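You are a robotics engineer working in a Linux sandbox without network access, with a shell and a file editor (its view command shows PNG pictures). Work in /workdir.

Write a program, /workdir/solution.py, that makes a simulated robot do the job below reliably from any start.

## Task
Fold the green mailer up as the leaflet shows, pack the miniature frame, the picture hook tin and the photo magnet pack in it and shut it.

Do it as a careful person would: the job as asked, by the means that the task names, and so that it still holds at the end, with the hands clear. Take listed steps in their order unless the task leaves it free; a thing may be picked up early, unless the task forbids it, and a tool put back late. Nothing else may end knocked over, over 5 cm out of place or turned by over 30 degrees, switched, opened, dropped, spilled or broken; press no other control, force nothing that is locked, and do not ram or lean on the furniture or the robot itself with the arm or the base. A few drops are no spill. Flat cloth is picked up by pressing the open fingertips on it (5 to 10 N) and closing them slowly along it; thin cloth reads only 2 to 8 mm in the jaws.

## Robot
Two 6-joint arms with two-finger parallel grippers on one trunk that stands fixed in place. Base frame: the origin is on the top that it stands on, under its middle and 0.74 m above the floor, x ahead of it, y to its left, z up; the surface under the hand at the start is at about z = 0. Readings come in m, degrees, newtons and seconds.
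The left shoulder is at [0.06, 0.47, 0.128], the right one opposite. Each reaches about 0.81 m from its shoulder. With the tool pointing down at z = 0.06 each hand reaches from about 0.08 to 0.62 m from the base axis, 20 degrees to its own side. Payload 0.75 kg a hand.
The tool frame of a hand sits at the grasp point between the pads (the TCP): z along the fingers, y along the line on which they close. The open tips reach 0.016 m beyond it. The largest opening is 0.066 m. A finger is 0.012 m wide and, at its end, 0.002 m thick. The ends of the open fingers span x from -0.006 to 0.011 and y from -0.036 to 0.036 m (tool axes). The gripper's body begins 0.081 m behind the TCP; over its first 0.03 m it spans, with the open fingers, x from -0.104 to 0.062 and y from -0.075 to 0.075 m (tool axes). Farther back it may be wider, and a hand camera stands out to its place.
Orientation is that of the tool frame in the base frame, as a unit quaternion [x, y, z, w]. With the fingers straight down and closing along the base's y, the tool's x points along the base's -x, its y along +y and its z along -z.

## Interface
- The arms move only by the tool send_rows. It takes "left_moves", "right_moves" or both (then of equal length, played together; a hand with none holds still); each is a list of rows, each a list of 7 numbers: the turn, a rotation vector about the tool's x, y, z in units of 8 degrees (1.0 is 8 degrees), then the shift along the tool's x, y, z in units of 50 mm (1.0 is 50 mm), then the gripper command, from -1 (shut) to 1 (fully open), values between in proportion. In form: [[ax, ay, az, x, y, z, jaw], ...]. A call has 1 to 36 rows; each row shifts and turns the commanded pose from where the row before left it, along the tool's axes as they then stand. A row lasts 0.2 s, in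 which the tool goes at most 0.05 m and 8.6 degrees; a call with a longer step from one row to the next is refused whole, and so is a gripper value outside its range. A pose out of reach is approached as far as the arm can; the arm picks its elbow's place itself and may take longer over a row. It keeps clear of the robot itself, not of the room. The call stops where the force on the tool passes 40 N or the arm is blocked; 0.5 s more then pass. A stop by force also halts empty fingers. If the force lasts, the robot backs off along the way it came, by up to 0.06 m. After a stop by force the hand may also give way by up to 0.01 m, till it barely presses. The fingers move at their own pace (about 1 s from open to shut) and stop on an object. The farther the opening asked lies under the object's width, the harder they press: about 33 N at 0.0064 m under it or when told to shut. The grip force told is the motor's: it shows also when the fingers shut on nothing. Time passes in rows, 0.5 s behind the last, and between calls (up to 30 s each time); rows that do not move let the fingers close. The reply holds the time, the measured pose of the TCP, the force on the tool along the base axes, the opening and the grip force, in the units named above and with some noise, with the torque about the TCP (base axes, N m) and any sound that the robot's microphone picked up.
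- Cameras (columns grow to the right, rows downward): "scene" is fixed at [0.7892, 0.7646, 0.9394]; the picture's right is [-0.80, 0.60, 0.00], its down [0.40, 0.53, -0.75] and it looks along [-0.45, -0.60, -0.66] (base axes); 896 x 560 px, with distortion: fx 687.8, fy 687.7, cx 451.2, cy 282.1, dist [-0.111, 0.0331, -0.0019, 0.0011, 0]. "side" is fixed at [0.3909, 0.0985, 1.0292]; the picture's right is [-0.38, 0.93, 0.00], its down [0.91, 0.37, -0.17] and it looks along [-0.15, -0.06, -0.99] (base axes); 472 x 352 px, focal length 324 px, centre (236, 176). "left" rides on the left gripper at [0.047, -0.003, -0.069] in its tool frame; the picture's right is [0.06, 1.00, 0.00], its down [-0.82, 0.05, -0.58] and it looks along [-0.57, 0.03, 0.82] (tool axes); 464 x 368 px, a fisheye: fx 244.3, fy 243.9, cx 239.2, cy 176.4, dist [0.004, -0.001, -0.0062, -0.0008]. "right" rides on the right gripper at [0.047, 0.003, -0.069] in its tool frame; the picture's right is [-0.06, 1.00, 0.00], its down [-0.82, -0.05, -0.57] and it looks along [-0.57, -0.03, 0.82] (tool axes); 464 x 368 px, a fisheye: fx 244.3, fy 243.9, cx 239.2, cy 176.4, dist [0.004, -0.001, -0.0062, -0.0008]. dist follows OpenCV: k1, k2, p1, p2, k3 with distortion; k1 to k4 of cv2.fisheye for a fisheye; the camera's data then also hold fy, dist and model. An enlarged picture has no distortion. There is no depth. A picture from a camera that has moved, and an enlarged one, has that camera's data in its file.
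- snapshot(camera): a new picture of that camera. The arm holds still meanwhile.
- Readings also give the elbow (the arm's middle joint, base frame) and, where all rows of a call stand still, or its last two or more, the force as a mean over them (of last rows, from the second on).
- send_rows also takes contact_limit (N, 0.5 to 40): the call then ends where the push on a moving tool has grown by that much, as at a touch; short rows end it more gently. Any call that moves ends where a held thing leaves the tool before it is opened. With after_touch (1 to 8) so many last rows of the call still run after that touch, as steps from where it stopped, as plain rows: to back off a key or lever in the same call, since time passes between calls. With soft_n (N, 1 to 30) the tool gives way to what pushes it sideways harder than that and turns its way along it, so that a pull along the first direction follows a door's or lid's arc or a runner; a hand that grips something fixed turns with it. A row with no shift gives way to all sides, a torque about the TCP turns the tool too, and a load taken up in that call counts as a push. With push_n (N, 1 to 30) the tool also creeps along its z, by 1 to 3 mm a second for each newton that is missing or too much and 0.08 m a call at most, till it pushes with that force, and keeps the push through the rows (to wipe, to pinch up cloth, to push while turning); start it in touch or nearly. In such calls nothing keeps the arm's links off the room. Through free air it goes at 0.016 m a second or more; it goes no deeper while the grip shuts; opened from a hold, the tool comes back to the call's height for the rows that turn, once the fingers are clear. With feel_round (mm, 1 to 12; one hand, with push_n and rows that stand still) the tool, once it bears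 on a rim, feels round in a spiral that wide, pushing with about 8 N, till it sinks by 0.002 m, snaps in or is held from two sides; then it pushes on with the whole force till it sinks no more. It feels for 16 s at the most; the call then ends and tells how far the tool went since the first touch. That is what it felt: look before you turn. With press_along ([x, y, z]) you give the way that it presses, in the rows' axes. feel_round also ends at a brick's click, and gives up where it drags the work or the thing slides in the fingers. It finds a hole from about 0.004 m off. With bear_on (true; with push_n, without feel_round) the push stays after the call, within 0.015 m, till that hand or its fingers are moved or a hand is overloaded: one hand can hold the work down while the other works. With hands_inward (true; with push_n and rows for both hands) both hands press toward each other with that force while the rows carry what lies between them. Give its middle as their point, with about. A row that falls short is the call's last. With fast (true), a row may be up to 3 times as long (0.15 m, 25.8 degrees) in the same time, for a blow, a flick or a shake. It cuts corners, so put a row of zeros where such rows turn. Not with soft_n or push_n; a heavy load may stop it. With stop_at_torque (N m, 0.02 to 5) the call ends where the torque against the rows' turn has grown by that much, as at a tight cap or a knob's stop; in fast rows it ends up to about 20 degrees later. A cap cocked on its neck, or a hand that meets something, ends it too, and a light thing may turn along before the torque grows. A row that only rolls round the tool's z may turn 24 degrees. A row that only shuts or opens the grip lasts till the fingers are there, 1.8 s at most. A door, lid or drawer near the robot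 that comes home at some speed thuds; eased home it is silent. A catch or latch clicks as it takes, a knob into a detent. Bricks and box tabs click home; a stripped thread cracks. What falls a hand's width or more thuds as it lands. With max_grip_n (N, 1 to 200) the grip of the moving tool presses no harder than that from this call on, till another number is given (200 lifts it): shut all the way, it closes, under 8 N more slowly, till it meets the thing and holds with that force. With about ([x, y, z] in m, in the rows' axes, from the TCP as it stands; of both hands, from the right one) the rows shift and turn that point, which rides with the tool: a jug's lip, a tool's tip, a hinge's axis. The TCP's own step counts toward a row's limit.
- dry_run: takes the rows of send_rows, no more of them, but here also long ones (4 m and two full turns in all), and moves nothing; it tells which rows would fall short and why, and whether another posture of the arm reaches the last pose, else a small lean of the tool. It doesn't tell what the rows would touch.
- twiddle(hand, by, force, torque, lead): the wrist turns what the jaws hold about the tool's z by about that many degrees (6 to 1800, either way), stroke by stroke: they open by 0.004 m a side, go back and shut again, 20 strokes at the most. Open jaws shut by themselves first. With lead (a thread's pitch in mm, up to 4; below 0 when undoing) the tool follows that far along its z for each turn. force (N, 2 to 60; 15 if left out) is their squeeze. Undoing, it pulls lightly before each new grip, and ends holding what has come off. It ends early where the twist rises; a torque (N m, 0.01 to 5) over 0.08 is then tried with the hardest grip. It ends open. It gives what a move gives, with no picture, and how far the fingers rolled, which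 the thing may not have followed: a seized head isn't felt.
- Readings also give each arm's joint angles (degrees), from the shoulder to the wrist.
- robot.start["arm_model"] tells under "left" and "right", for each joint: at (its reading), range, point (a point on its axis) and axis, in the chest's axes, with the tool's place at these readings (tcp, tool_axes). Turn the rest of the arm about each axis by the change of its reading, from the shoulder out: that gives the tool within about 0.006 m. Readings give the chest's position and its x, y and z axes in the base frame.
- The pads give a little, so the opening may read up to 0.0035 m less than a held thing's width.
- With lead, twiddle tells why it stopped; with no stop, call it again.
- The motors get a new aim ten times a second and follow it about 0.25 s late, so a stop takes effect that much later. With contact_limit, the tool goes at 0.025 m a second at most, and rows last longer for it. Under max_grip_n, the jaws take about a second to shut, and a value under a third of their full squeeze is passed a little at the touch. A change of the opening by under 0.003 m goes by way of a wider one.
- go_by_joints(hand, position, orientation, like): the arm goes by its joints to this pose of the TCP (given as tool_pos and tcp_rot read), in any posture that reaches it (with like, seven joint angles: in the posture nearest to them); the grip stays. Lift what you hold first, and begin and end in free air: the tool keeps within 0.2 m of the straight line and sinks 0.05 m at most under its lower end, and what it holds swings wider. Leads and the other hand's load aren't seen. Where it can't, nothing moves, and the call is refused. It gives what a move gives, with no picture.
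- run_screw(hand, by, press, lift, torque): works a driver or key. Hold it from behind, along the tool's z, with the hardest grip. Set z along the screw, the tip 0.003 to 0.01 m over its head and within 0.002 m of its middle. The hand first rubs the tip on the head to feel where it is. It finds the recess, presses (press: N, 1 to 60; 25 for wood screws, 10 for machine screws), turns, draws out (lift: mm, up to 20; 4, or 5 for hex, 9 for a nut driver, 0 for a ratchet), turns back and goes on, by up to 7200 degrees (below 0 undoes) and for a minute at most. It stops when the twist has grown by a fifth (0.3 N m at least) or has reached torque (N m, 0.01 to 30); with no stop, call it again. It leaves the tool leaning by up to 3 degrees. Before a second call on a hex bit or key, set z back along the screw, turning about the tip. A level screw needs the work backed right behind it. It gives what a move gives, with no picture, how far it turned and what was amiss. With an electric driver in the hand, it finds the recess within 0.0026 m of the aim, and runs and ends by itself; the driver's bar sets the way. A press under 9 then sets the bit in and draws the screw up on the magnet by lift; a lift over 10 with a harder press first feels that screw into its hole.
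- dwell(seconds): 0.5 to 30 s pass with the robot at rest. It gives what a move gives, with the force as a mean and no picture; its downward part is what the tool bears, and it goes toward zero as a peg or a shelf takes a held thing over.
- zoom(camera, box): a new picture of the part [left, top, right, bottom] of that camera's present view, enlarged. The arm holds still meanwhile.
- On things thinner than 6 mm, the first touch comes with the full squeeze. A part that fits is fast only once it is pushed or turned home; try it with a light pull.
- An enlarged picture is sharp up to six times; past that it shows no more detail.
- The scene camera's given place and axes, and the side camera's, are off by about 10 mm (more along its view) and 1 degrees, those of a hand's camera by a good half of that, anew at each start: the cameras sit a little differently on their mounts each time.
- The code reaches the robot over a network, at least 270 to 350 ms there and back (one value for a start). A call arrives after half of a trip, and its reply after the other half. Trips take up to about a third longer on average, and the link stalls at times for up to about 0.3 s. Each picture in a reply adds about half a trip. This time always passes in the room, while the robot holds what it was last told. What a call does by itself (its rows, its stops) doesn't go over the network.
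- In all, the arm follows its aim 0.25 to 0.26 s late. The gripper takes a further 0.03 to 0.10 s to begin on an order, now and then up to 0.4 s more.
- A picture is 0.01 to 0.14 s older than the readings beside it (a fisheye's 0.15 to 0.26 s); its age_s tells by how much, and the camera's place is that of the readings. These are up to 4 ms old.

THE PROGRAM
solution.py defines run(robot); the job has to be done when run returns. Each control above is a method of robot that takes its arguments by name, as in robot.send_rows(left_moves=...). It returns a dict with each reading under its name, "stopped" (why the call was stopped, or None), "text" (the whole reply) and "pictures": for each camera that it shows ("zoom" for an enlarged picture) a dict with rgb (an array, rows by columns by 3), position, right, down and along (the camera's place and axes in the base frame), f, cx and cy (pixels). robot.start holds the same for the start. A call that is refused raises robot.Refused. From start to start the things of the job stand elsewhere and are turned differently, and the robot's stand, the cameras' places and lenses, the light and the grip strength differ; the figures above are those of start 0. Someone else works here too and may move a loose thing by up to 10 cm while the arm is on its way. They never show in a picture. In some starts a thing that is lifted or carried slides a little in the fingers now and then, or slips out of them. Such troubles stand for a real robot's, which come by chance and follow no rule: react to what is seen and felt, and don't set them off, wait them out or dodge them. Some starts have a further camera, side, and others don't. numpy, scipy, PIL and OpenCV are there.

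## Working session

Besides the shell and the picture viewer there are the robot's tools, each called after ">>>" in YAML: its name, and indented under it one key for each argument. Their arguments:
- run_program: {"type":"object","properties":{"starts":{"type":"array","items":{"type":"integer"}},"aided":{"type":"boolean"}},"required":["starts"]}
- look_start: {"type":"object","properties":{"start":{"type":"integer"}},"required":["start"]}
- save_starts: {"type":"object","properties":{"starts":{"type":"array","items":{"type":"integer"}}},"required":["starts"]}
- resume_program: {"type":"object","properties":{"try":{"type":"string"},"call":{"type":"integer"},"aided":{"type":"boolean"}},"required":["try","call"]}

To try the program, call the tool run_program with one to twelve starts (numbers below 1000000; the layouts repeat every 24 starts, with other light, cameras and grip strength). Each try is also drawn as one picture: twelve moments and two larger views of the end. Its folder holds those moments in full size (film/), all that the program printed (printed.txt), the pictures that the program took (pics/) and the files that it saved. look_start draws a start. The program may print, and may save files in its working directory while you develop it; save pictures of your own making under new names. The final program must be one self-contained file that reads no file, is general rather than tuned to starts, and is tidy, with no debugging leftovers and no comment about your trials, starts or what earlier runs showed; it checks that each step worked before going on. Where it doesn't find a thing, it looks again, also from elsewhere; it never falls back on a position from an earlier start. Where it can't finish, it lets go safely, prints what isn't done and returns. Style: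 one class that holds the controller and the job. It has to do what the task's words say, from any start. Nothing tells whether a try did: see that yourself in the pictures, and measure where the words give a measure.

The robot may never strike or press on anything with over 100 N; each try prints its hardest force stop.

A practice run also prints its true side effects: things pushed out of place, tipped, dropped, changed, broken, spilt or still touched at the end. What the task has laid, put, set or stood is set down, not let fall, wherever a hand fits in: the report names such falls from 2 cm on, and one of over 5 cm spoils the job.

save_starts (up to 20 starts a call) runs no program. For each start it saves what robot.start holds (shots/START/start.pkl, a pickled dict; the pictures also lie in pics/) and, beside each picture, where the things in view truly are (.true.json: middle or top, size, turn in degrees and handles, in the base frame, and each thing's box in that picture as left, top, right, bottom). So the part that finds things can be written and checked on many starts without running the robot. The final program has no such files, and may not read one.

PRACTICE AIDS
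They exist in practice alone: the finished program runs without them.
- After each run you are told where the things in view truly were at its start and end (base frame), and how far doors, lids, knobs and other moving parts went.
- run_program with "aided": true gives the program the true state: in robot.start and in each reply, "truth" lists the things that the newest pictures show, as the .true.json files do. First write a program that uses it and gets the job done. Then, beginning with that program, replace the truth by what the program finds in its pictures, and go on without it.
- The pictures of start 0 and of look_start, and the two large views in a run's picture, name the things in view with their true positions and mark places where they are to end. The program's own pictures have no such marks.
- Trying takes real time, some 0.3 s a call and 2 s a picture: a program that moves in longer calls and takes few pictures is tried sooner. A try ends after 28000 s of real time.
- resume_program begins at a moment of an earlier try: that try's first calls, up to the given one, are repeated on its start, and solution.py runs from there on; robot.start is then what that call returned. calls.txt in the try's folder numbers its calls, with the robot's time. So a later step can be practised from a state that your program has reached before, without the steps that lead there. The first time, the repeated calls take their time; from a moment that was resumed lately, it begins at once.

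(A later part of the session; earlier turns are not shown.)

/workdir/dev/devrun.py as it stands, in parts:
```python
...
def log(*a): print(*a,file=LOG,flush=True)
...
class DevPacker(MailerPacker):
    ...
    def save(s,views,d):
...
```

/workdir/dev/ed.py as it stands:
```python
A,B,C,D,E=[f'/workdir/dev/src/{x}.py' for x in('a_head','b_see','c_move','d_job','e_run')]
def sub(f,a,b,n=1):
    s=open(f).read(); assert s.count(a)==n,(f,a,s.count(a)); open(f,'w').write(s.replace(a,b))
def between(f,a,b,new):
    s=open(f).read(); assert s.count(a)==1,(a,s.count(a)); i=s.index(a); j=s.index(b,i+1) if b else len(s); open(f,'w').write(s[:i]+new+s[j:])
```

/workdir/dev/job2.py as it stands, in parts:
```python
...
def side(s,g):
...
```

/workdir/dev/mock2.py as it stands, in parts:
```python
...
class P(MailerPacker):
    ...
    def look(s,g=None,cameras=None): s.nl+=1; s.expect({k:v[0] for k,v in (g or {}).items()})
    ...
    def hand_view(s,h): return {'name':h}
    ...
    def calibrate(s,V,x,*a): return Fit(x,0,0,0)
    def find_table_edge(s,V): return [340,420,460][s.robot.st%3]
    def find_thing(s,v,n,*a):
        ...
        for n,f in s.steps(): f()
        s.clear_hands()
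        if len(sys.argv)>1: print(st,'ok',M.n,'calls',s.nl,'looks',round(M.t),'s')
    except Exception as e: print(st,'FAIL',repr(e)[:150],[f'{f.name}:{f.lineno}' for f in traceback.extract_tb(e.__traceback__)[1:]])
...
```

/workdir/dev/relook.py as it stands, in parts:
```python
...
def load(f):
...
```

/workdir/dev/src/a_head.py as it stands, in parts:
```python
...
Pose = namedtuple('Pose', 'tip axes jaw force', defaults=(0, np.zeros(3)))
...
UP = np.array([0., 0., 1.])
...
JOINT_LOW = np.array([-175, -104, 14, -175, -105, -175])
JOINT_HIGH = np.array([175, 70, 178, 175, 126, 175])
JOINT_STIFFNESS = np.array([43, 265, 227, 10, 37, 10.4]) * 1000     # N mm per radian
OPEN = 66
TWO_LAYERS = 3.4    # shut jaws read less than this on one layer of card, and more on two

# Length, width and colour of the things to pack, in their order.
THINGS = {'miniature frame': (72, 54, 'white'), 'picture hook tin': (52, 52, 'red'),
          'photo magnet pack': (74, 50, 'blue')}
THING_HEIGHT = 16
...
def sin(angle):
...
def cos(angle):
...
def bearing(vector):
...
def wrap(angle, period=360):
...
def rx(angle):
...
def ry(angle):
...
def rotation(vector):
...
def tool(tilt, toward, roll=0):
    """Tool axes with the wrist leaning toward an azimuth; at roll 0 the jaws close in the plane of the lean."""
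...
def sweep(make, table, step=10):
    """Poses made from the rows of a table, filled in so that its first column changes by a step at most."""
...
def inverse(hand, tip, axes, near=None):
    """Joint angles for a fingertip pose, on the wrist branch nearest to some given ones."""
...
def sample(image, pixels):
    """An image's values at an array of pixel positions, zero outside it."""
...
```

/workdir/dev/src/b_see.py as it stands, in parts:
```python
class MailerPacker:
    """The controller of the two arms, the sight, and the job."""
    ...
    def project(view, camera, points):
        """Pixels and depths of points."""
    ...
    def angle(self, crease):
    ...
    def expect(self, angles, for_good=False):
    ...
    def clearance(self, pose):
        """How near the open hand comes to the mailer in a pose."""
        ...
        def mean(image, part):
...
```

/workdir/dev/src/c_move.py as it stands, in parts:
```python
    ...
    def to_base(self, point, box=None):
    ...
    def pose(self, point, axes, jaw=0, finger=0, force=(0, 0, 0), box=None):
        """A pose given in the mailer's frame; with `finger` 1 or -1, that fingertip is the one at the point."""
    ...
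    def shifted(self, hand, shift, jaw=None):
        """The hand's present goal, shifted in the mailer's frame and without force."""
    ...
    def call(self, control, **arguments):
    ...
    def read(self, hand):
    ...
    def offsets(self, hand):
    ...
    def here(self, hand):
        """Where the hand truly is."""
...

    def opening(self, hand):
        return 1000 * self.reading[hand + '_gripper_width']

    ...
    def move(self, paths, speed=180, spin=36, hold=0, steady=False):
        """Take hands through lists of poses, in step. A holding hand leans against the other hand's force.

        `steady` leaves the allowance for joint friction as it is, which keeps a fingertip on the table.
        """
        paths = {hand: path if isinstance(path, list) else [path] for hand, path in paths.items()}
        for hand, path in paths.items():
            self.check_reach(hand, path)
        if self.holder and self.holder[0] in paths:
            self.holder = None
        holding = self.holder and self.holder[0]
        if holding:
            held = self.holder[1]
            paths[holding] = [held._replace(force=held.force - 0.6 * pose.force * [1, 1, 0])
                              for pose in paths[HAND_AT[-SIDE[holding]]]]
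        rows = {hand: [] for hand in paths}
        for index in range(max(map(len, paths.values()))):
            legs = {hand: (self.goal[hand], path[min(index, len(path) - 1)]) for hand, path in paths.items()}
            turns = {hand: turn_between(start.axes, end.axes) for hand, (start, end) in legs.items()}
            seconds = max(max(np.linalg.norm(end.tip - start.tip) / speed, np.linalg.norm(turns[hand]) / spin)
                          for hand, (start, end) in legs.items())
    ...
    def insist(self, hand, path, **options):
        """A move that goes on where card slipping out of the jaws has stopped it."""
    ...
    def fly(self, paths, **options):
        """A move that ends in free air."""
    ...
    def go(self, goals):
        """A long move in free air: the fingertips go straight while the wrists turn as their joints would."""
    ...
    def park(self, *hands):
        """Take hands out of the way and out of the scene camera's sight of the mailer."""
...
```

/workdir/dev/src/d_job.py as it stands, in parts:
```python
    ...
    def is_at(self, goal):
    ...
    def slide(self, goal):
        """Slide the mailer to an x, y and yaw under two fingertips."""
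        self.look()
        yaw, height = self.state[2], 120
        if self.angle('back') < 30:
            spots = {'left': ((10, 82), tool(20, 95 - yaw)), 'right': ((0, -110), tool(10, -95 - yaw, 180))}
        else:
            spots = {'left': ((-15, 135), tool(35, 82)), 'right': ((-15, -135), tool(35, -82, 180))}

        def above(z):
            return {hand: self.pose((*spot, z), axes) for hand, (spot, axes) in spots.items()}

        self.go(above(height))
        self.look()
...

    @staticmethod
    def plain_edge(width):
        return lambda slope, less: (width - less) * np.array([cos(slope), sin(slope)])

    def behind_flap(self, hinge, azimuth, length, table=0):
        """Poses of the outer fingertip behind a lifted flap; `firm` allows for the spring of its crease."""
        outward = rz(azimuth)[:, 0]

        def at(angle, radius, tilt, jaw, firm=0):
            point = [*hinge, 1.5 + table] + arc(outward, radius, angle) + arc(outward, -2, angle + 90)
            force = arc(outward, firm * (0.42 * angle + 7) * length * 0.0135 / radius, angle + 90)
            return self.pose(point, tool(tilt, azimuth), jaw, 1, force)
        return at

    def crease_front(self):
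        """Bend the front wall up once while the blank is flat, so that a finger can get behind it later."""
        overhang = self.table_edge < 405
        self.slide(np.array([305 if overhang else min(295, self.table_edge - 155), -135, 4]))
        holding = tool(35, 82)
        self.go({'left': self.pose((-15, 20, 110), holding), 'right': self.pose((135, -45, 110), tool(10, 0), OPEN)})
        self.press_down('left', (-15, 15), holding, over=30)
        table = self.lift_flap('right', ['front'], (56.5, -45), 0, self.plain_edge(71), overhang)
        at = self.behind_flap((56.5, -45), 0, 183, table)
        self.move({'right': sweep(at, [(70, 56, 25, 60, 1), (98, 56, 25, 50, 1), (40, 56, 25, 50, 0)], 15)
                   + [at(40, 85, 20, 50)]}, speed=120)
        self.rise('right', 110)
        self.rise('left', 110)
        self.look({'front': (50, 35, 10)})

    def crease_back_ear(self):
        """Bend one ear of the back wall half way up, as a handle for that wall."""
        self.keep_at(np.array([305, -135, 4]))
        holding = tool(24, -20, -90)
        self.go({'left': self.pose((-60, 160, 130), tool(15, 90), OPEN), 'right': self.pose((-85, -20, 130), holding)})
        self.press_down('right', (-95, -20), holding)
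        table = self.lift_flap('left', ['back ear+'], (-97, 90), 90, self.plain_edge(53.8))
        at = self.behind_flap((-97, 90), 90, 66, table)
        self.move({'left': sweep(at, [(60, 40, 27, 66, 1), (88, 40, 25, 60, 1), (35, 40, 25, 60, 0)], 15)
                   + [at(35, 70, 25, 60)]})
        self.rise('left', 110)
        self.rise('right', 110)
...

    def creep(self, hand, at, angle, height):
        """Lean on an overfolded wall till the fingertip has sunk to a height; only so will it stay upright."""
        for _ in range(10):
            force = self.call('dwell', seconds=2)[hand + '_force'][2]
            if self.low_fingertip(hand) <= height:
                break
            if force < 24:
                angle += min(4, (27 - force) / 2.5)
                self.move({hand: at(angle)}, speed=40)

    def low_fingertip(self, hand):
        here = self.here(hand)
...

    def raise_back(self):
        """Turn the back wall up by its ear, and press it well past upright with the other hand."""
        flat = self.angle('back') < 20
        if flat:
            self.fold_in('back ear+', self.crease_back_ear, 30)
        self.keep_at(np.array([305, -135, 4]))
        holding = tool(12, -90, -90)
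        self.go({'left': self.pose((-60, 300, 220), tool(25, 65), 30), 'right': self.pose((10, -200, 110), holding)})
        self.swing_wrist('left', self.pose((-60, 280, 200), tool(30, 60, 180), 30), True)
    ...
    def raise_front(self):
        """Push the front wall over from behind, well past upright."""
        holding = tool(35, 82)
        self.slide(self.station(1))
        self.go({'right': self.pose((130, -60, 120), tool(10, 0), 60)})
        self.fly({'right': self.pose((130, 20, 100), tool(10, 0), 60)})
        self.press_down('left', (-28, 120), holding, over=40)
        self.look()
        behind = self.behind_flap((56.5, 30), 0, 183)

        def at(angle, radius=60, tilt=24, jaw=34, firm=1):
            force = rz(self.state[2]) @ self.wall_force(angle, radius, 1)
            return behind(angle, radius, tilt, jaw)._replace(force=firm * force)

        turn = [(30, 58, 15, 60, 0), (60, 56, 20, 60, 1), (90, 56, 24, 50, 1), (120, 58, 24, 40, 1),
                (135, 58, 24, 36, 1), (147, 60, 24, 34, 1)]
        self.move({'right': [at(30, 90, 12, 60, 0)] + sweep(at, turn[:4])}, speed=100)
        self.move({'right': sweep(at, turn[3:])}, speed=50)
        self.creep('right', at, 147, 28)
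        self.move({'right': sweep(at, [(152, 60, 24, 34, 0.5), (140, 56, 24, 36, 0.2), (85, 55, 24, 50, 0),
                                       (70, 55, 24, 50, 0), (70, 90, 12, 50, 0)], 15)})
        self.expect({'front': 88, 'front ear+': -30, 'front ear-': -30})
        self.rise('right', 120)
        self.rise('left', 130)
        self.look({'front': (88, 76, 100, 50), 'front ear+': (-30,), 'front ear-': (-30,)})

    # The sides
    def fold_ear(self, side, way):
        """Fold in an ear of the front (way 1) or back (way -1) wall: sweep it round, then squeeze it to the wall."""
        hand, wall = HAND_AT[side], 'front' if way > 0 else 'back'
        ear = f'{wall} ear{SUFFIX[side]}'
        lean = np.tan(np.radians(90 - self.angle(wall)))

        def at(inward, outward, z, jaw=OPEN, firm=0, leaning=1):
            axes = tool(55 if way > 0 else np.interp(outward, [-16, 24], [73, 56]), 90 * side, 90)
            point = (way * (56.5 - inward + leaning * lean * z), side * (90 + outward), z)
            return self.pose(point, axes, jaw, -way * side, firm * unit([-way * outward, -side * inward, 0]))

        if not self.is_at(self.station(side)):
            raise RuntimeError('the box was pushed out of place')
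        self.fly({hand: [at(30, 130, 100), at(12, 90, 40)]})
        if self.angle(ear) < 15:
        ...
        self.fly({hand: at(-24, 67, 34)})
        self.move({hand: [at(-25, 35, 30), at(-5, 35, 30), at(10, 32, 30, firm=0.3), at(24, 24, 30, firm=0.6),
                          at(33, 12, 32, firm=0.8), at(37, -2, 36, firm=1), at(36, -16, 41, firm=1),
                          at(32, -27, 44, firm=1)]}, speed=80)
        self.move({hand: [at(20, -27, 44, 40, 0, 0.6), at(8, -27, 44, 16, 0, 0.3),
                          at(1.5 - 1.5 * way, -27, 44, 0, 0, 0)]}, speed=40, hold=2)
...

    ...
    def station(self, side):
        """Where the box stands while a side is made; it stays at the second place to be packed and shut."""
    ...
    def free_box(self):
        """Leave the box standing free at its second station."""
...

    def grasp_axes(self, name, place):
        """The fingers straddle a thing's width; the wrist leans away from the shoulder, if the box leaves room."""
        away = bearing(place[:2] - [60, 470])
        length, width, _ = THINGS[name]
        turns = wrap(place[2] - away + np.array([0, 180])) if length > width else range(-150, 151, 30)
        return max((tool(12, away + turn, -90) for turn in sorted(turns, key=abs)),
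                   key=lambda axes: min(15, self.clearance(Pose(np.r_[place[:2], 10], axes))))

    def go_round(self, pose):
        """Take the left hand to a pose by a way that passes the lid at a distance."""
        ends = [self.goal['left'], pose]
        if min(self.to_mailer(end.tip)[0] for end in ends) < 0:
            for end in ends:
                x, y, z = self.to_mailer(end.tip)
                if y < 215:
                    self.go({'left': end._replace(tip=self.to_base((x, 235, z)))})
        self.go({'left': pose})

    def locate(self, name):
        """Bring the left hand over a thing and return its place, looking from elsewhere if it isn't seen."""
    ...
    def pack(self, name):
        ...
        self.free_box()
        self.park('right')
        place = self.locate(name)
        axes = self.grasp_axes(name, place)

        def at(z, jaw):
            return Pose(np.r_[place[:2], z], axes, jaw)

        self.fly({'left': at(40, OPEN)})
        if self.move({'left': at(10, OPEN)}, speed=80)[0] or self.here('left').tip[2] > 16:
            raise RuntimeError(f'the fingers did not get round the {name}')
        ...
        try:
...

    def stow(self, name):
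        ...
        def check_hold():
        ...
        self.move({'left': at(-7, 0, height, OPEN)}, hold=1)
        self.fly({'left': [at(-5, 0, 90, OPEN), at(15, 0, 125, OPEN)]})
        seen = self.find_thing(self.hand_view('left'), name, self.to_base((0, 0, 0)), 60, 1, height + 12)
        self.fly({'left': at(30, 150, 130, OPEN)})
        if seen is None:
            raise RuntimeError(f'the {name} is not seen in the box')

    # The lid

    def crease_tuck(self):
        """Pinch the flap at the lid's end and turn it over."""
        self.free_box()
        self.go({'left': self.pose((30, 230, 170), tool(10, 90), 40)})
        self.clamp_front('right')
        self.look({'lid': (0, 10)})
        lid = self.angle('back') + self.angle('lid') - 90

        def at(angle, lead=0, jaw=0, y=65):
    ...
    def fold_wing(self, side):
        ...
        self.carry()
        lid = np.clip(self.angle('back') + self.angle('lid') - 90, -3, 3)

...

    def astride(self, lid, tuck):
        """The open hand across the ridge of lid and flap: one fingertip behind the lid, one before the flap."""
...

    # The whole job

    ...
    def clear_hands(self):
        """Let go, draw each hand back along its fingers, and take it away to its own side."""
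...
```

View /tmp/m.jpg

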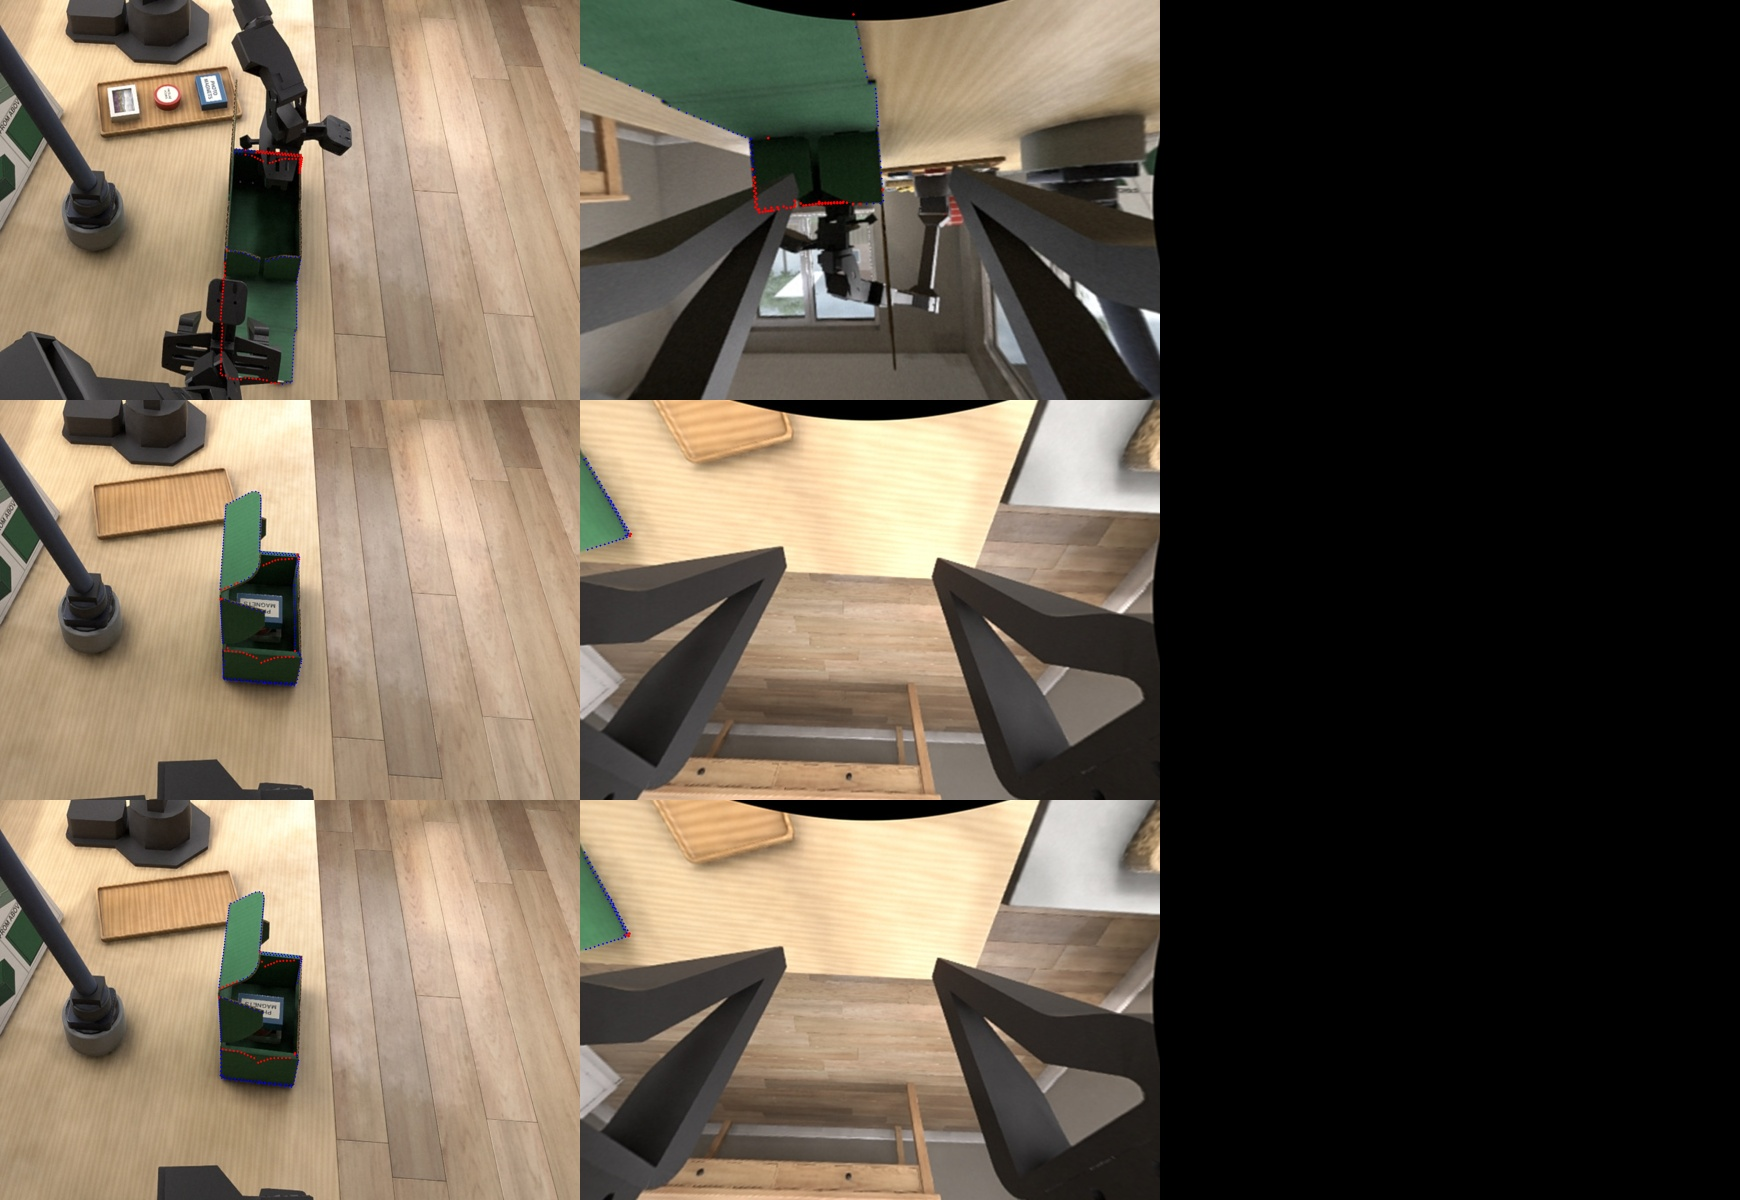

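```bash
cd /workdir; P=1 python3 dev/relook.py runs/072_start11/look0560.pkl runs/072_start1/look0650.pkl runs/071_start16/look0541.pkl | tail -3; cat dev/relook.py
```

```text
072_start11/look0560.pkl shut:1605 slr 404/19/54 [ 1.7 -2.1  0.9] lid:82(91) tuck:84(88) 0.4s
072_start1/look0650.pkl shut:1605 slr 439/21/62 [ 3.7 -4.2 -0.2] lid:81(91) tuck:79(88) 0.4s
071_start16/look0541.pkl shut:1563 slr 458/19/98 [-2.8 -3.1  0. ] lid:78(79) tuck:84(99) 0.6s
"relook.py pkl...: replay saved looks; env P=1 draws /tmp/m.jpg"
import os,sys,pickle,glob,time
exec(compile(''.join(open(f).read() for f in sorted(glob.glob('/workdir/dev/src/*.py'))),'sol','exec'))
exec(open('/workdir/dev/draw.py').read())
AB=lambda n:n.replace('front ear','fe').replace('back ear','be').replace('front','F').replace('back','B').replace('outer','o').replace('inner','i').replace('top','t').replace('wing','w')
def load(f):
    d=pickle.load(open(f,'rb')); s=MailerPacker.__new__(MailerPacker); s.state=d['x0'][:49].copy(); s.mounts=d['mounts']; s.locked=d.get('locked',[]); s.table_edge=d.get('edge') or 470; s.scene=d['scene']; V=[]
    for v in d['views']:
        rgb=cv2.imdecode(v['jpg'],1)[...,::-1]; v={**v,**colours(rgb),'rgb':rgb}; s.reading=v['reading']; s.mask_robot(v); V.append(v)
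    return s,V,d
def pics(s,V,x): return [overlay(s,v,x,x[49+6*i:55+6*i]) for i,v in enumerate(V)]
if __name__=='__main__':
  ims=[]
  for f in sys.argv[1:]:
    s,V,d=load(f)
    if 'guesses' not in d: continue
    if os.environ.get('NR'): V=[v for v in V if v['name']!='right']
    if os.environ.get('G'): d['guesses']=eval(os.environ['G'])
    t=time.time(); b=s.track(V,d['guesses']); x=b.state
    print(f.split('runs/')[-1],d['where'],''.join(v['name'][0] for v in V),f'{b.hits}/{b.misses}/{b.stray}',(x[:3]-d['box']).round(1),' '.join(f"{AB(n)}:{x[i]:.0f}({d['ta'].get(n,0):.0f})" for n,i in CREASE.items() if n in d['guesses'] or abs(x[i]-d['ta'].get(n,0))>5),f'{time.time()-t:.1f}s')
    if os.environ.get('P'): p=pics(s,V,x); ims+=p+[p[0]*0]*(3-len(p))
  if ims: montage(ims,3,'/tmp/m.jpg')
```

View /tmp/m.jpg

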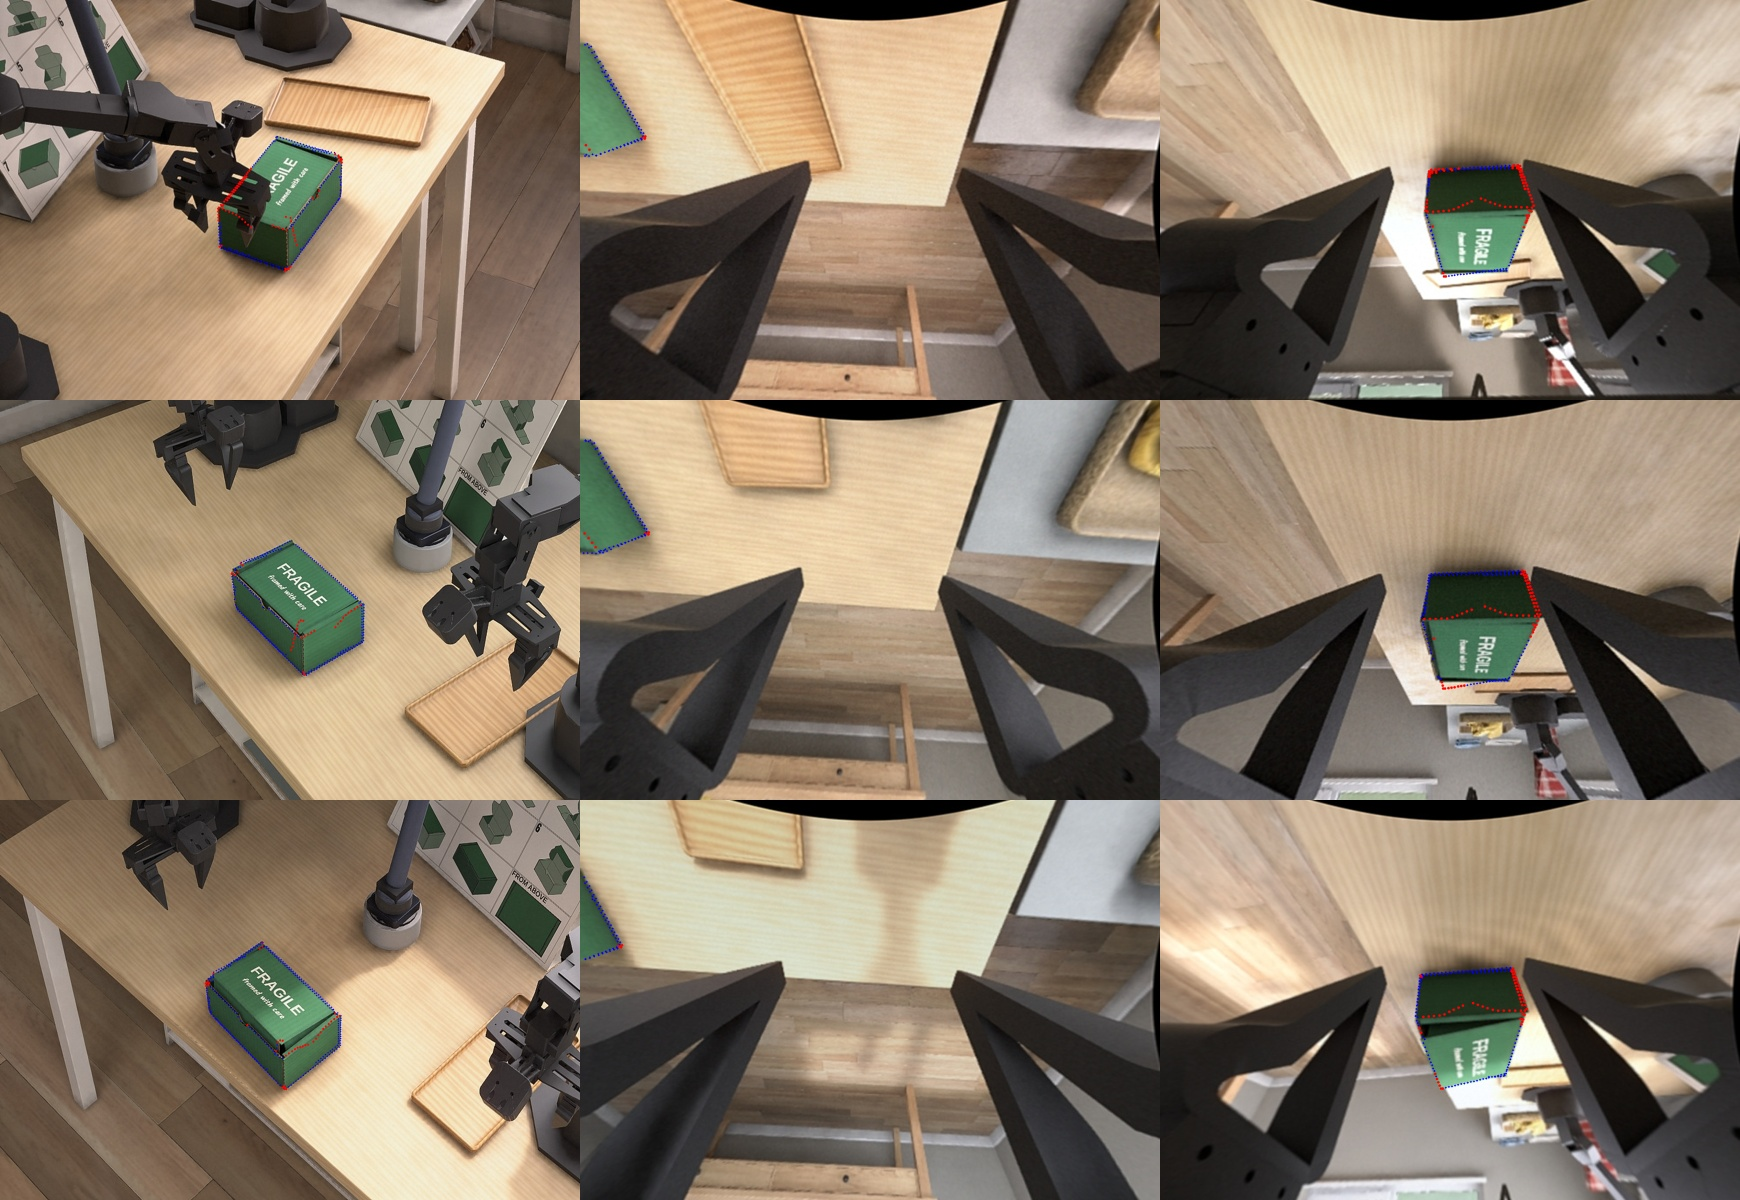

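```bash
cd /workdir; F=$(for d in runs/07[123]_*; do grep -E "^L[0-9]+ shut:(1605|1563)" $d/log.txt | sed -E 's/^L([0-9]+).*/\1/' | while read n; do printf "%s/look%04d.pkl " $d $n; done; done); echo $F > /tmp/final_looks; for g in "{'lid':(91,),'tuck':(88,)}" "{'lid':(78,),'tuck':(99,)}"; do G="$g" python3 dev/relook.py $F | cut -c1-140; echo; done
```

```text
071_start10/look0507.pkl shut:1563 slr 505/15/86 [ 0.7  1.9 -0.3] lid:90(91) tuck:82(88) 0.1s
071_start16/look0541.pkl shut:1563 slr 461/19/98 [-2.8 -3.1  0. ] lid:78(79) tuck:84(99) 0.2s
071_start16/look0574.pkl shut:1563 slr 463/16/101 [-2.4 -3.6  0. ] lid:86(88) tuck:84(92) 0.1s
071_start2/look0486.pkl shut:1563 slr 298/12/100 [ 6.4 -0.1 -0.9] lid:91(91) tuck:84(88) 0.1s
071_start4/look0555.pkl shut:1563 slr 396/78/158 [-6.2  0.4 -0.4] F:101(90) lid:94(47) tuck:83(62) w+:78(90) 0.9s
071_start4/look0592.pkl shut:1563 slr 467/14/101 [-5.6  1.1  0. ] lid:81(81) tuck:89(96) 0.1s
071_start4/look0625.pkl shut:1563 slr 476/10/102 [-5.7  1.1 -0.2] lid:86(88) tuck:87(91) 0.1s
072_start1/look0650.pkl shut:1605 slr 454/20/62 [ 3.7 -4.1 -0.2] lid:82(91) tuck:78(88) 0.1s
072_start1/look0680.pkl shut:1605 slr 495/13/68 [ 3.1 -4.2 -0.2] lid:87(91) tuck:80(88) 0.1s
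072_start11/look0560.pkl shut:1605 slr 410/20/54 [ 1.8 -2.2  0.9] lid:83(91) tuck:83(88) 0.1s
072_start20/look0500.pkl shut:1605 slr 290/7/34 [ 0.6  0.9 -0.4] lid:91(91) tuck:88(88) 0.1s
072_start8/look0544.pkl shut:1605 slr 286/38/79 [ 0.2 -0.  -0.2] lid:49(51) tuck:51(52) 0.4s
072_start8/look0580.pkl shut:1605 slr 263/47/86 [1.6 1.9 0.2] lid:52(53) tuck:56(50) 0.6s
072_start8/look0614.pkl shut:1605 slr 296/15/81 [ 0.9  0.6 -0.3] lid:52(54) tuck:49(50) 0.3s
073_start16/look0563.pkl shut:1605 slr 336/103/159 [-1.9 -3.1 -0.3] lid:130(54) tuck:113(53) 2.2s
073_start16/look0622.pkl shut:1605 slr 327/94/164 [-1.9 -2.8 -0.6] lid:129(54) tuck:110(55) w-:98(90) 2.3s
073_start16/look0681.pkl shut:1605 slr 369/104/158 [-1.4 -3.3 -0.6] F:100(91) lid:134(55) tuck:114(55) w-:102(90) 1.8s

071_start10/look0507.pkl shut:1563 slr 439/23/89 [ 0.7  1.7 -0.4] lid:81(91) tuck:81(88) 0.1s
071_start16/look0541.pkl shut:1563 slr 425/19/98 [-2.8 -3.1 -0. ] lid:78(79) tuck:97(99) 0.1s
071_start16/look0574.pkl shut:1563 slr 441/24/103 [-2.4 -3.5  0. ] lid:79(88) tuck:83(92) 0.1s
071_start2/look0486.pkl shut:1563 slr 263/19/98 [ 6.   0.2 -0.5] lid:84(91) tuck:89(88) 0.2s
071_start4/look0555.pkl shut:1563 slr 423/23/118 [-6.5  0.5 -0.1] lid:46(47) tuck:61(62) 0.2s
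071_start4/look0592.pkl shut:1563 slr 470/14/101 [-5.6  1.1  0. ] lid:81(81) tuck:89(96) 0.1s
071_start4/look0625.pkl shut:1563 slr 458/20/103 [-5.7  1.1 -0.2] lid:80(88) tuck:89(91) 0.1s
072_start1/look0650.pkl shut:1605 slr 440/26/64 [ 3.6 -4.3 -0.3] lid:80(91) tuck:80(88) 0.2s
072_start1/look0680.pkl shut:1605 slr 449/24/69 [ 3.  -4.3 -0.2] lid:80(91) tuck:79(88) 0.2s
072_start11/look0560.pkl shut:1605 slr 397/17/55 [ 1.7 -2.4  0.9] lid:81(91) tuck:83(88) 0.2s
072_start20/look0500.pkl shut:1605 slr 256/12/35 [ 0.3  0.6 -0.4] lid:83(91) tuck:99(88) 0.1s
072_start8/look0544.pkl shut:1605 slr 280/38/79 [ 0.2  0.  -0.2] lid:49(51) tuck:51(52) 0.3s
072_start8/look0580.pkl shut:1605 slr 309/22/79 [ 1.5 -0.3 -0.2] lid:52(53) tuck:49(50) 0.3s
072_start8/look0614.pkl shut:1605 slr 299/17/82 [ 0.9  0.6 -0.3] lid:52(54) tuck:49(50) 0.3s
073_start16/look0563.pkl shut:1605 slr 397/19/110 [-2.1 -2.8 -0.2] lid:53(54) tuck:52(53) 0.2s
073_start16/look0622.pkl shut:1605 slr 400/17/119 [-2.1 -2.7 -0.6] lid:54(54) tuck:54(55) 0.4s
073_start16/look0681.pkl shut:1605 slr 403/16/113 [-2.4 -3.5 -0.4] lid:54(55) tuck:54(55) 0.3s
```

```bash
cd /workdir; cp -r dev/src dev/src_072; cat > /tmp/e1.py <<'E'
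exec(open('/workdir/dev/ed.py').read())
# front wall
between(D,'    def creep(self','    def raise_back',
'''    def creep(self, hand, at, angle, height):
        """Lean on an overfolded wall till the fingertip has sunk to a height; only so will it stay upright."""
        for _ in range(10):
            force = self.call('dwell', seconds=2)[hand + '_force'][2]
            if self.here(hand).tip[2] <= height:
                break
            if force < 24:
                angle += min(4, (27 - force) / 2.5)
                self.move({hand: at(angle)}, speed=40)

''')
sub(D,'''        """Push the front wall over from behind, well past upright."""
        holding = tool(35, 82)
        self.slide(self.station(1))
''','''        """Push the front wall over from behind, so far past upright that it springs back to just short of that."""
        holding = tool(35, 82)
        if self.angle('front') < 60 or not self.is_at(self.station(1)):
            self.slide(self.station(1))
''')
between(D,"        turn = [(30, 58, 15, 60, 0), (60, 56","        self.move({'right': sweep(at, [(152, 60",
'''        start = max(30, self.angle('front') - 14)
        turn = [row for row in ((60, 56, 20, 60, 1), (90, 56, 24, 50, 1), (120, 58, 24, 40, 1)) if row[0] > start]
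        self.move({'right': [at(start, 90, 12, 60, 0)] + sweep(at, [(start, 58, 15, 60, 0), *turn])}, speed=100)
        self.move({'right': sweep(at, [turn[-1], (135, 58, 24, 36, 1), (147, 60, 24, 34, 1)])}, speed=50)
        self.move({'right': at(self.overfold)}, speed=5)
        self.call('dwell', seconds=3)
''')
sub(D,"sweep(at, [(152, 60, 24, 34, 0.5), (140","sweep(at, [(147, 60, 24, 34, 0.5), (140")
sub(D,'''        self.expect({'front': 88, 'front ear+': -30, 'front ear-': -30})''','''        self.expect({'front': 87, 'front ear+': -12, 'front ear-': -12})''')
sub(D,'''        self.look({'front': (88, 76, 100, 50), 'front ear+': (-30,), 'front ear-': (-30,)})
''','''        self.look({'front': (87, 76, 100, 50), 'front ear+': (-12, -30), 'front ear-': (-12, -30)})
        self.overfold += np.clip(88 - self.angle('front'), 0, 5)
''')
sub(B,"        self.holder = None\n        self.goal, self.sent","        self.holder = None\n        self.overfold = 152\n        self.lifted = set()\n        self.goal, self.sent")
# ear sweep that sticks
sub(D,'''        self.move({hand: [at(-25, 35, 30), at(-5, 35, 30), at(10, 32, 30, firm=0.3), at(24, 24, 30, firm=0.6),
                          at(33, 12, 32, firm=0.8), at(37, -2, 36, firm=1), at(36, -16, 41, firm=1),
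                          at(32, -27, 44, firm=1)]}, speed=80)
''','''        self.move({hand: [at(-25, 35, 30), at(-5, 35, 30), at(10, 32, 30, firm=0.3), at(24, 24, 30, firm=0.6)]},
                  speed=80)
        if self.trailing(hand) > 20:
            self.fly({hand: [at(-20, 35, 30), at(-24, 75, 34), at(12, 90, 60)]}, speed=80)
            self.look({ear: (0, 30, -20)})
            return
        self.move({hand: [at(33, 12, 32, firm=0.8), at(37, -2, 36, firm=1), at(36, -16, 41, firm=1),
                          at(32, -27, 44, firm=1)]}, speed=80)
''')
sub(C,'''    def opening(self, hand):''','''    def trailing(self, hand):
        return np.linalg.norm(self.here(hand).tip - self.goal[hand].tip)

    def opening(self, hand):''')
# packing
between(D,'    def grasp_axes','    def go_round',
'''    def grasp_axes(self, name, place):
        """The fingers straddle a thing's width; the wrist leans away from the shoulder, if the box leaves room."""
        away = bearing(place[:2] - [60, 470])
        length, width, _ = THINGS[name]
        turns = wrap(place[2] - away + np.array([0, 180])) if length > width else range(-150, 151, 30)

        def worth(axes):
            poses = [Pose(np.r_[place[:2], z], axes) for z in (10, 110)]
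            joints = np.array([inverse('left', pose.tip, axes) for pose in poses]) - self.offsets('left')
            spare = min((joints - JOINT_LOW).min(), (JOINT_HIGH - joints).min())
            return min(15, self.clearance(poses[0])) - 20 * max(0, 4 - spare) - 99 * (np.ptp(joints[:, 5]) > 90)

        return max((tool(12, away + turn + skew, -90) for skew in (0, -6, 6, -12, 12) for turn in sorted(turns, key=abs)),
                   key=lambda axes: round(worth(axes) / 5))

''')
sub(D,'''        self.park('right')
        place = self.locate(name)
''','''        self.park('right')
        if name in self.lifted and self.lies_in_box(name):
            return
        place = self.locate(name)
''')
sub(D,'''        self.fly({'left': at(40, OPEN)})
''','''        self.go({'left': at(110, OPEN)})
        self.fly({'left': at(40, OPEN)})
''')
sub(D,'''        self.look()
        check_hold()
        self.fly({'left': [at(15, 0, 100)''','''        self.look()
        check_hold()
        self.lifted.add(name)
        self.fly({'left': [at(15, 0, 100)''')
sub(B,"self.lifted = set()","self.brought = set()"); sub(D,"self.lifted","self.brought",2)
between(D,"        self.fly({'left': [at(-5, 0, 90, OPEN), at(15, 0, 125, OPEN)]})","    # The lid",
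'''        self.fly({'left': [at(-5, 0, 90, OPEN), at(15, 0, 125, OPEN)]})
        if not self.lies_in_box(name):
            raise RuntimeError(f'the {name} is not seen in the box')

    def lies_in_box(self, name):
        top = 3 + THING_HEIGHT * (1 + list(THINGS).index(name))
        self.go_round(self.pose((15, 0, 125), tool(12, 0, -90), OPEN))
        seen = self.find_thing(self.hand_view('left'), name, self.to_base((0, 0, 0)), 60, 1, top)
        self.fly({'left': self.pose((30, 150, 130), tool(12, 0, -90), OPEN)})
        return seen is not None

''')
# shutting
between(D,'    def astride','    # The whole job',
'''    @staticmethod
    def lid_point(lid, along, tuck=0, beyond=0):
        """A point on the outside of the lid, or one some way along its flap."""
        flap = ry(lid + tuck) @ [-1.5, 0, beyond] if beyond else ry(lid) @ [-1.5, 0, 0]
        return [-56.5, -15, 72.3] + ry(lid) @ [0, 0, along] + flap

    def lid_slope(self):
        return self.angle('back') + self.angle('lid') - 90

    def astride(self, lid, tuck, beyond=48):
        """The open hand across the ridge of lid and flap: one fingertip behind the lid, one before the flap."""
        front = self.lid_point(lid, LID, tuck, beyond)
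        down_lid = min(45, np.sqrt(63 ** 2 - (beyond * sin(tuck)) ** 2) - beyond * cos(tuck))
        span = front - self.lid_point(lid, LID - down_lid)
        across, width = ry(max(80, bearing(span[::-2]))) @ UP, np.linalg.norm(span)
        fingers = rotation(20 * across) @ np.cross([0, 1, 0], across)
        axes = np.c_[np.cross(fingers, across), -across, fingers]
        return self.pose(front - width / 2 * across, axes, min(OPEN, width))

    def push_lid_back(self):
        """Stand a half shut lid up again by pushing on the end of its flap."""
        lid, tuck = self.lid_slope(), self.angle('tuck')

        def at(angle, beyond=58, up=-22):
            return self.pose(self.lid_point(angle, LID, tuck, beyond) + up * UP, rx(20) @ tool(0, 0, 180))

        self.go({'right': at(lid, 90, 40)})
        self.move({'right': [at(lid, 90)] + sweep(at, [(lid,), (-4,)]) + [at(10, 100)]}, speed=80)
        self.fly({'right': at(10, 100, 40)})
        self.look({'lid': (8, 25, lid), 'tuck': (tuck,)})

    def lead_tuck_in(self):
        """Bring the lid down with its flap pinched toward it, so that the flap passes inside the front wall.

        The spring of the flap holds the lid shut, so it is bent no farther than it has to be.
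        """
        if self.lid_slope() > 25:
            self.push_lid_back()
        lid, tuck = self.lid_slope(), self.angle('tuck')
        first = self.astride(lid, tuck, 38)
        above = [Pose(first.tip - gap * first.axes[:, 2], first.axes, OPEN) for gap in (60, 20)]
        self.go({'right': above[0]})
        self.fly({'right': above[1]})
        trail, backing = np.zeros(3), self.here('left').tip
        for stages in ([(lid, tuck, 38), (lid + 4, tuck + 10, 38), (25, 72, 44)], [(25, 72, 44), (38, 82, 48), (42, 95, 48)],
                       [(42, 95), (45, 105)], [(45, 105), (49, 110)], [(49, 110), (57, 111), (63, 109)]):
            poses = sweep(self.astride, [(max(angle, min(lid, 45)), *rest) for angle, *rest in stages], 3)
            self.insist('right', [pose._replace(tip=pose.tip + trail) for pose in poses], speed=50, spin=20)
            if self.trailing('right') > 24:
                raise RuntimeError('the flap of the lid slipped from under the finger')
            if stages[-1][1] == 95:
                self.look({'lid': (42,), 'tuck': (95,)})
            else:
                self.state[0] += min(0, (self.here('left').tip - backing)[0])
            backing = self.here('left').tip
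            trail = np.clip(trail + 0.7 * (self.astride(*stages[-1]).tip - self.here('right').tip), -14, 14)

    def lid_gap(self):
        """How much higher the lid's outline is near the front than near the hinge, as seen level from the side."""
        view = self.hand_view('right')
        camera, heights = self.camera(view, self.state), np.arange(50, 150, 0.5)
        tops = []
        for x in (30, -35):
            points = [[self.to_base((x + aside, -83, z)) for aside in (-4, 0, 4)] for z in heights]
            green = sample(view['card'], self.project(view, camera, np.array(points))[0]).mean(1) > 0.6
            tops.append(heights[np.convolve(green, np.ones(8))[:len(green)] > 7].max(initial=0))
        if min(tops) == 0:
            raise RuntimeError('the lid was not seen')
        self.tops = tops  #DEV
        return tops[0] - tops[1]

    def shut(self):
        """Shut the lid against a fingertip behind the box, and see from the side that it stays down."""
        if self.angle('lid') < 25:
            self.free_box()
        backing = tool(55, 135)
        self.go({'left': self.pose((-100, 150, 110), backing)})
        self.look()
        self.fly({'left': [self.pose((-90, 10, 62), backing), self.pose((-72, -5, 58), backing)]})
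        self.move({'left': self.pose((-58, -10, 58), backing)}, speed=40)
        self.look({'lid': (self.angle('lid'),), 'tuck': (self.angle('tuck'),)})

        def on_lid(lid, tilt, press=0, jaw=OPEN):
            return self.pose(self.lid_point(lid, 64), ry(tilt) @ rx(20) @ tool(0, 0, 180), jaw, 1, -press * UP)

        if self.angle('lid') < 58 or self.angle('lid') + self.angle('tuck') < 140:
            self.lead_tuck_in()
        else:
            self.go({'right': on_lid(64, 15)._replace(tip=on_lid(64, 15).tip + 60 * UP)})
        self.insist('right', [on_lid(74, 15, 0, 54)], speed=50, spin=20)
        self.insist('right', [on_lid(80, 5), on_lid(86, 0), on_lid(92, 0, 3)], speed=50, spin=20)
        self.call('dwell', seconds=8)
        self.move({'right': on_lid(76, 0)}, speed=6)
        self.fly({'right': [self.shifted('right', 75 * UP), self.shifted('right', (0, -150, 85))],
                  'left': [self.shifted('left', (-20, 20, 10)), self.shifted('left', (-30, 150, 70))]})
        self.park('left')
        self.go({'right': self.pose((0, -200, 130), tool(30, -90, 90), OPEN)})
        self.look({'lid': (90, 75, 50), 'tuck': (88, 95, 58)})
        self.fly({'right': self.pose((0, -190, 26), tool(30, -90, 90), OPEN)})
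        self.call('dwell', seconds=10)
        gap = self.lid_gap()
        self.fly({'right': self.pose((0, -210, 130), tool(30, -90, 90), OPEN)})
        self.park('right')
        if gap > 4.5:
            self.look({'lid': (80, 65, 50), 'tuck': (95, 58)})
            raise RuntimeError('the lid did not stay shut')

''')
sub(D,"        lid = self.angle('back') + self.angle('lid') - 90\n","        lid = self.lid_slope()\n")
sub(D,"np.clip(self.angle('back') + self.angle('lid') - 90, -3, 3)","np.clip(self.lid_slope(), -3, 3)")
sub(A,"OPEN = 66\n","OPEN = 66\nLID = 108.7\n")
E
python3 /tmp/e1.py; cat > dev/extra.py <<'E'
def lid_gap(s):
    g=MailerPacker.lid_gap(s); log('GAP',g,s.tops,'lid',s.ta.get('lid'),'tuck',s.ta.get('tuck')); s.save([s.hand_view('right')],dict(x0=s.state.copy(),x=s.state.copy(),gap=g)); return g
DevPacker.lid_gap=lid_gap
E
python3 - <<'E'
s=open('/workdir/dev/mock2.py').read()
s=s.replace("    def find_table_edge","    def lid_gap(s): return 0\n    def find_table_edge").replace("        s.clear_hands()\n","        s.expect({'lid':52,'tuck':52}); s.shut(); s.clear_hands()\n")
open('/workdir/dev/mock2.py','w').write(s)
E
time python3 dev/mock2.py
```

```text
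fold_in:1692 raise_back:1155 l q5 23 2:13 5:13 8:13 11:13 14:13
roll_side:1358 let_go:1368 r hands 23 0:11 1:11 2:11 3:11 4:11
fold_ears:1283 fold_in:1692 fold_ear:1211 r rmin 7 0:174 3:174 6:174 9:174 12:174
fold_ears:1283 fold_in:1692 fold_ear:1216 r rmin 7 0:172 3:172 6:172 9:172 12:172
fold_wings:1575 fold_in:1692 fold_wing:1557 l rmin 7 0:174 3:174 6:174 9:174 12:174
fold_wings:1575 fold_in:1692 fold_wing:1563 l rmin 23 0:152 3:152 6:152 9:152 12:152
fold_wings:1575 fold_in:1692 fold_wing:1564 l rmin 23 0:167 3:167 6:167 9:167 12:167
fold_wings:1575 fold_in:1692 fold_wing:1563 r rmin 23 0:159 3:159 6:159 9:159 12:159
fold_wings:1575 fold_in:1692 fold_wing:1564 r rmin 7 0:174 3:174 6:174 9:174 12:174
fold_in:1692 raise_back:1145 r rmin 8 2:168 5:168 8:168 11:168 14:168
pack:1454 locate:1436 go_round:1426 l rmin 1 11:173
pack:1460 l rmin 3 11:170 20:174 17:175
pack:1461 l rmin 2 11:171 20:175
pack:1462 l rmin 3 11:170 20:173 17:174
pack:1464 l rmin 3 11:170 20:173 17:174
pack:1466 l rmin 3 11:170 20:174 17:175
real	1m51.258s
user	1m51.217s
sys	0m0.106s
```

```bash
cd /workdir; cat > /tmp/e2.py <<'E'
exec(open('/workdir/dev/ed.py').read())
between(D,"        for stages in ([(lid, tuck, 38)","            self.insist('right', [pose._replace",
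'''        stages = [(lid, tuck, 38), (lid + 4, tuck + 10, 38), (25, 72, 44), (38, 82, 48), (42, 95, 48), (45, 105, 48),
                  (49, 110, 48), (57, 111, 48), (63, 109, 48)]
        stages = [(max(angle, min(lid, 45)), bend, beyond) for angle, bend, beyond in stages]
        for first, last in ((0, 2), (2, 4), (4, 5), (5, 6), (6, 8)):
            poses = sweep(self.astride, stages[first:last + 1], 3)
''')
sub(D,"            if stages[-1][1] == 95:\n                self.look({'lid': (42,), 'tuck': (95,)})","            if last == 4:\n                self.look({'lid': (42,), 'tuck': (95,)})")
sub(D,"self.astride(*stages[-1]).tip","self.astride(*stages[last]).tip")
sub(D,'''        first = self.astride(lid, tuck, 38)
        above = [Pose(first.tip - gap * first.axes[:, 2], first.axes, OPEN) for gap in (60, 20)]
        self.go({'right': above[0]})
        self.fly({'right': above[1]})
''','''        tip, axes = self.astride(lid, tuck, 38)[:2]
        self.go({'right': Pose(tip - 60 * axes[:, 2], axes, OPEN)})
        self.fly({'right': Pose(tip - 20 * axes[:, 2], axes, OPEN)})
''')
E
grep -c "def lid_gap" dev/src/d_job.py; python3 /tmp/e2.py; cat >> dev/extra.py <<'E'
def lead_tuck_in(s):
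    if int(s.robot.start['right_tool_pos'][0]*1e4)%4==0 and not getattr(s,'provoked',0):
        s.provoked=1; log('PROVOKED miss'); lid,tuck=s.lid_slope(),s.angle('tuck')
        at=lambda a:s.pose(s.lid_point(a,75),ry(15)@rx(20)@tool(0,0,180),OPEN,1)
        p=at(-12); s.go({'right':p._replace(tip=p.tip+[0,0,90],jaw=0)}); s.move({'right':[s.pose(s.lid_point(a,85),rx(20)@tool(0,0,180)) for a in(-14,0,15,30,45,60,70)]},speed=80); return
    MailerPacker.lead_tuck_in(s)
DevPacker.lead_tuck_in=lead_tuck_in
E
sed -i "s/p=at(-12); s.go({'right':p._replace(tip=p.tip+\[0,0,90\],jaw=0)});/s.go({'right':s.pose(s.lid_point(-14,85)+[0,0,90],rx(20)@tool(0,0,180))});/" dev/extra.py; python3 dev/mock2.py 0 11 | cut -c1-150 | head -8; python3 dev/mk2.py 0 13; python3 -c "import ast;ast.parse(open('solution.py').read())"; python3 - <<'E'
import pickle
print([i for i in range(20) if int(pickle.load(open(f'/workdir/shots/{i}/start.pkl','rb'))['right_tool_pos'][0]*1e4)%4==0])
E
```

```text
1
0 ok 360 calls 61 looks 791 s
11 ok 366 calls 61 looks 800 s
fold_in:1693 raise_back:1155 l q5 2 11:13 0:14
roll_side:1358 let_go:1368 r hands 2 0:11 11:11
fold_ears:1283 fold_in:1693 fold_ear:1211 r rmin 1 0:174
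fold_ears:1283 fold_in:1693 fold_ear:1216 r rmin 1 0:172
fold_wings:1575 fold_in:1693 fold_wing:1557 l rmin 1 0:174
fold_wings:1575 fold_in:1693 fold_wing:1563 l rmin 2 0:152 11:156
[8, 11, 14, 18]
```

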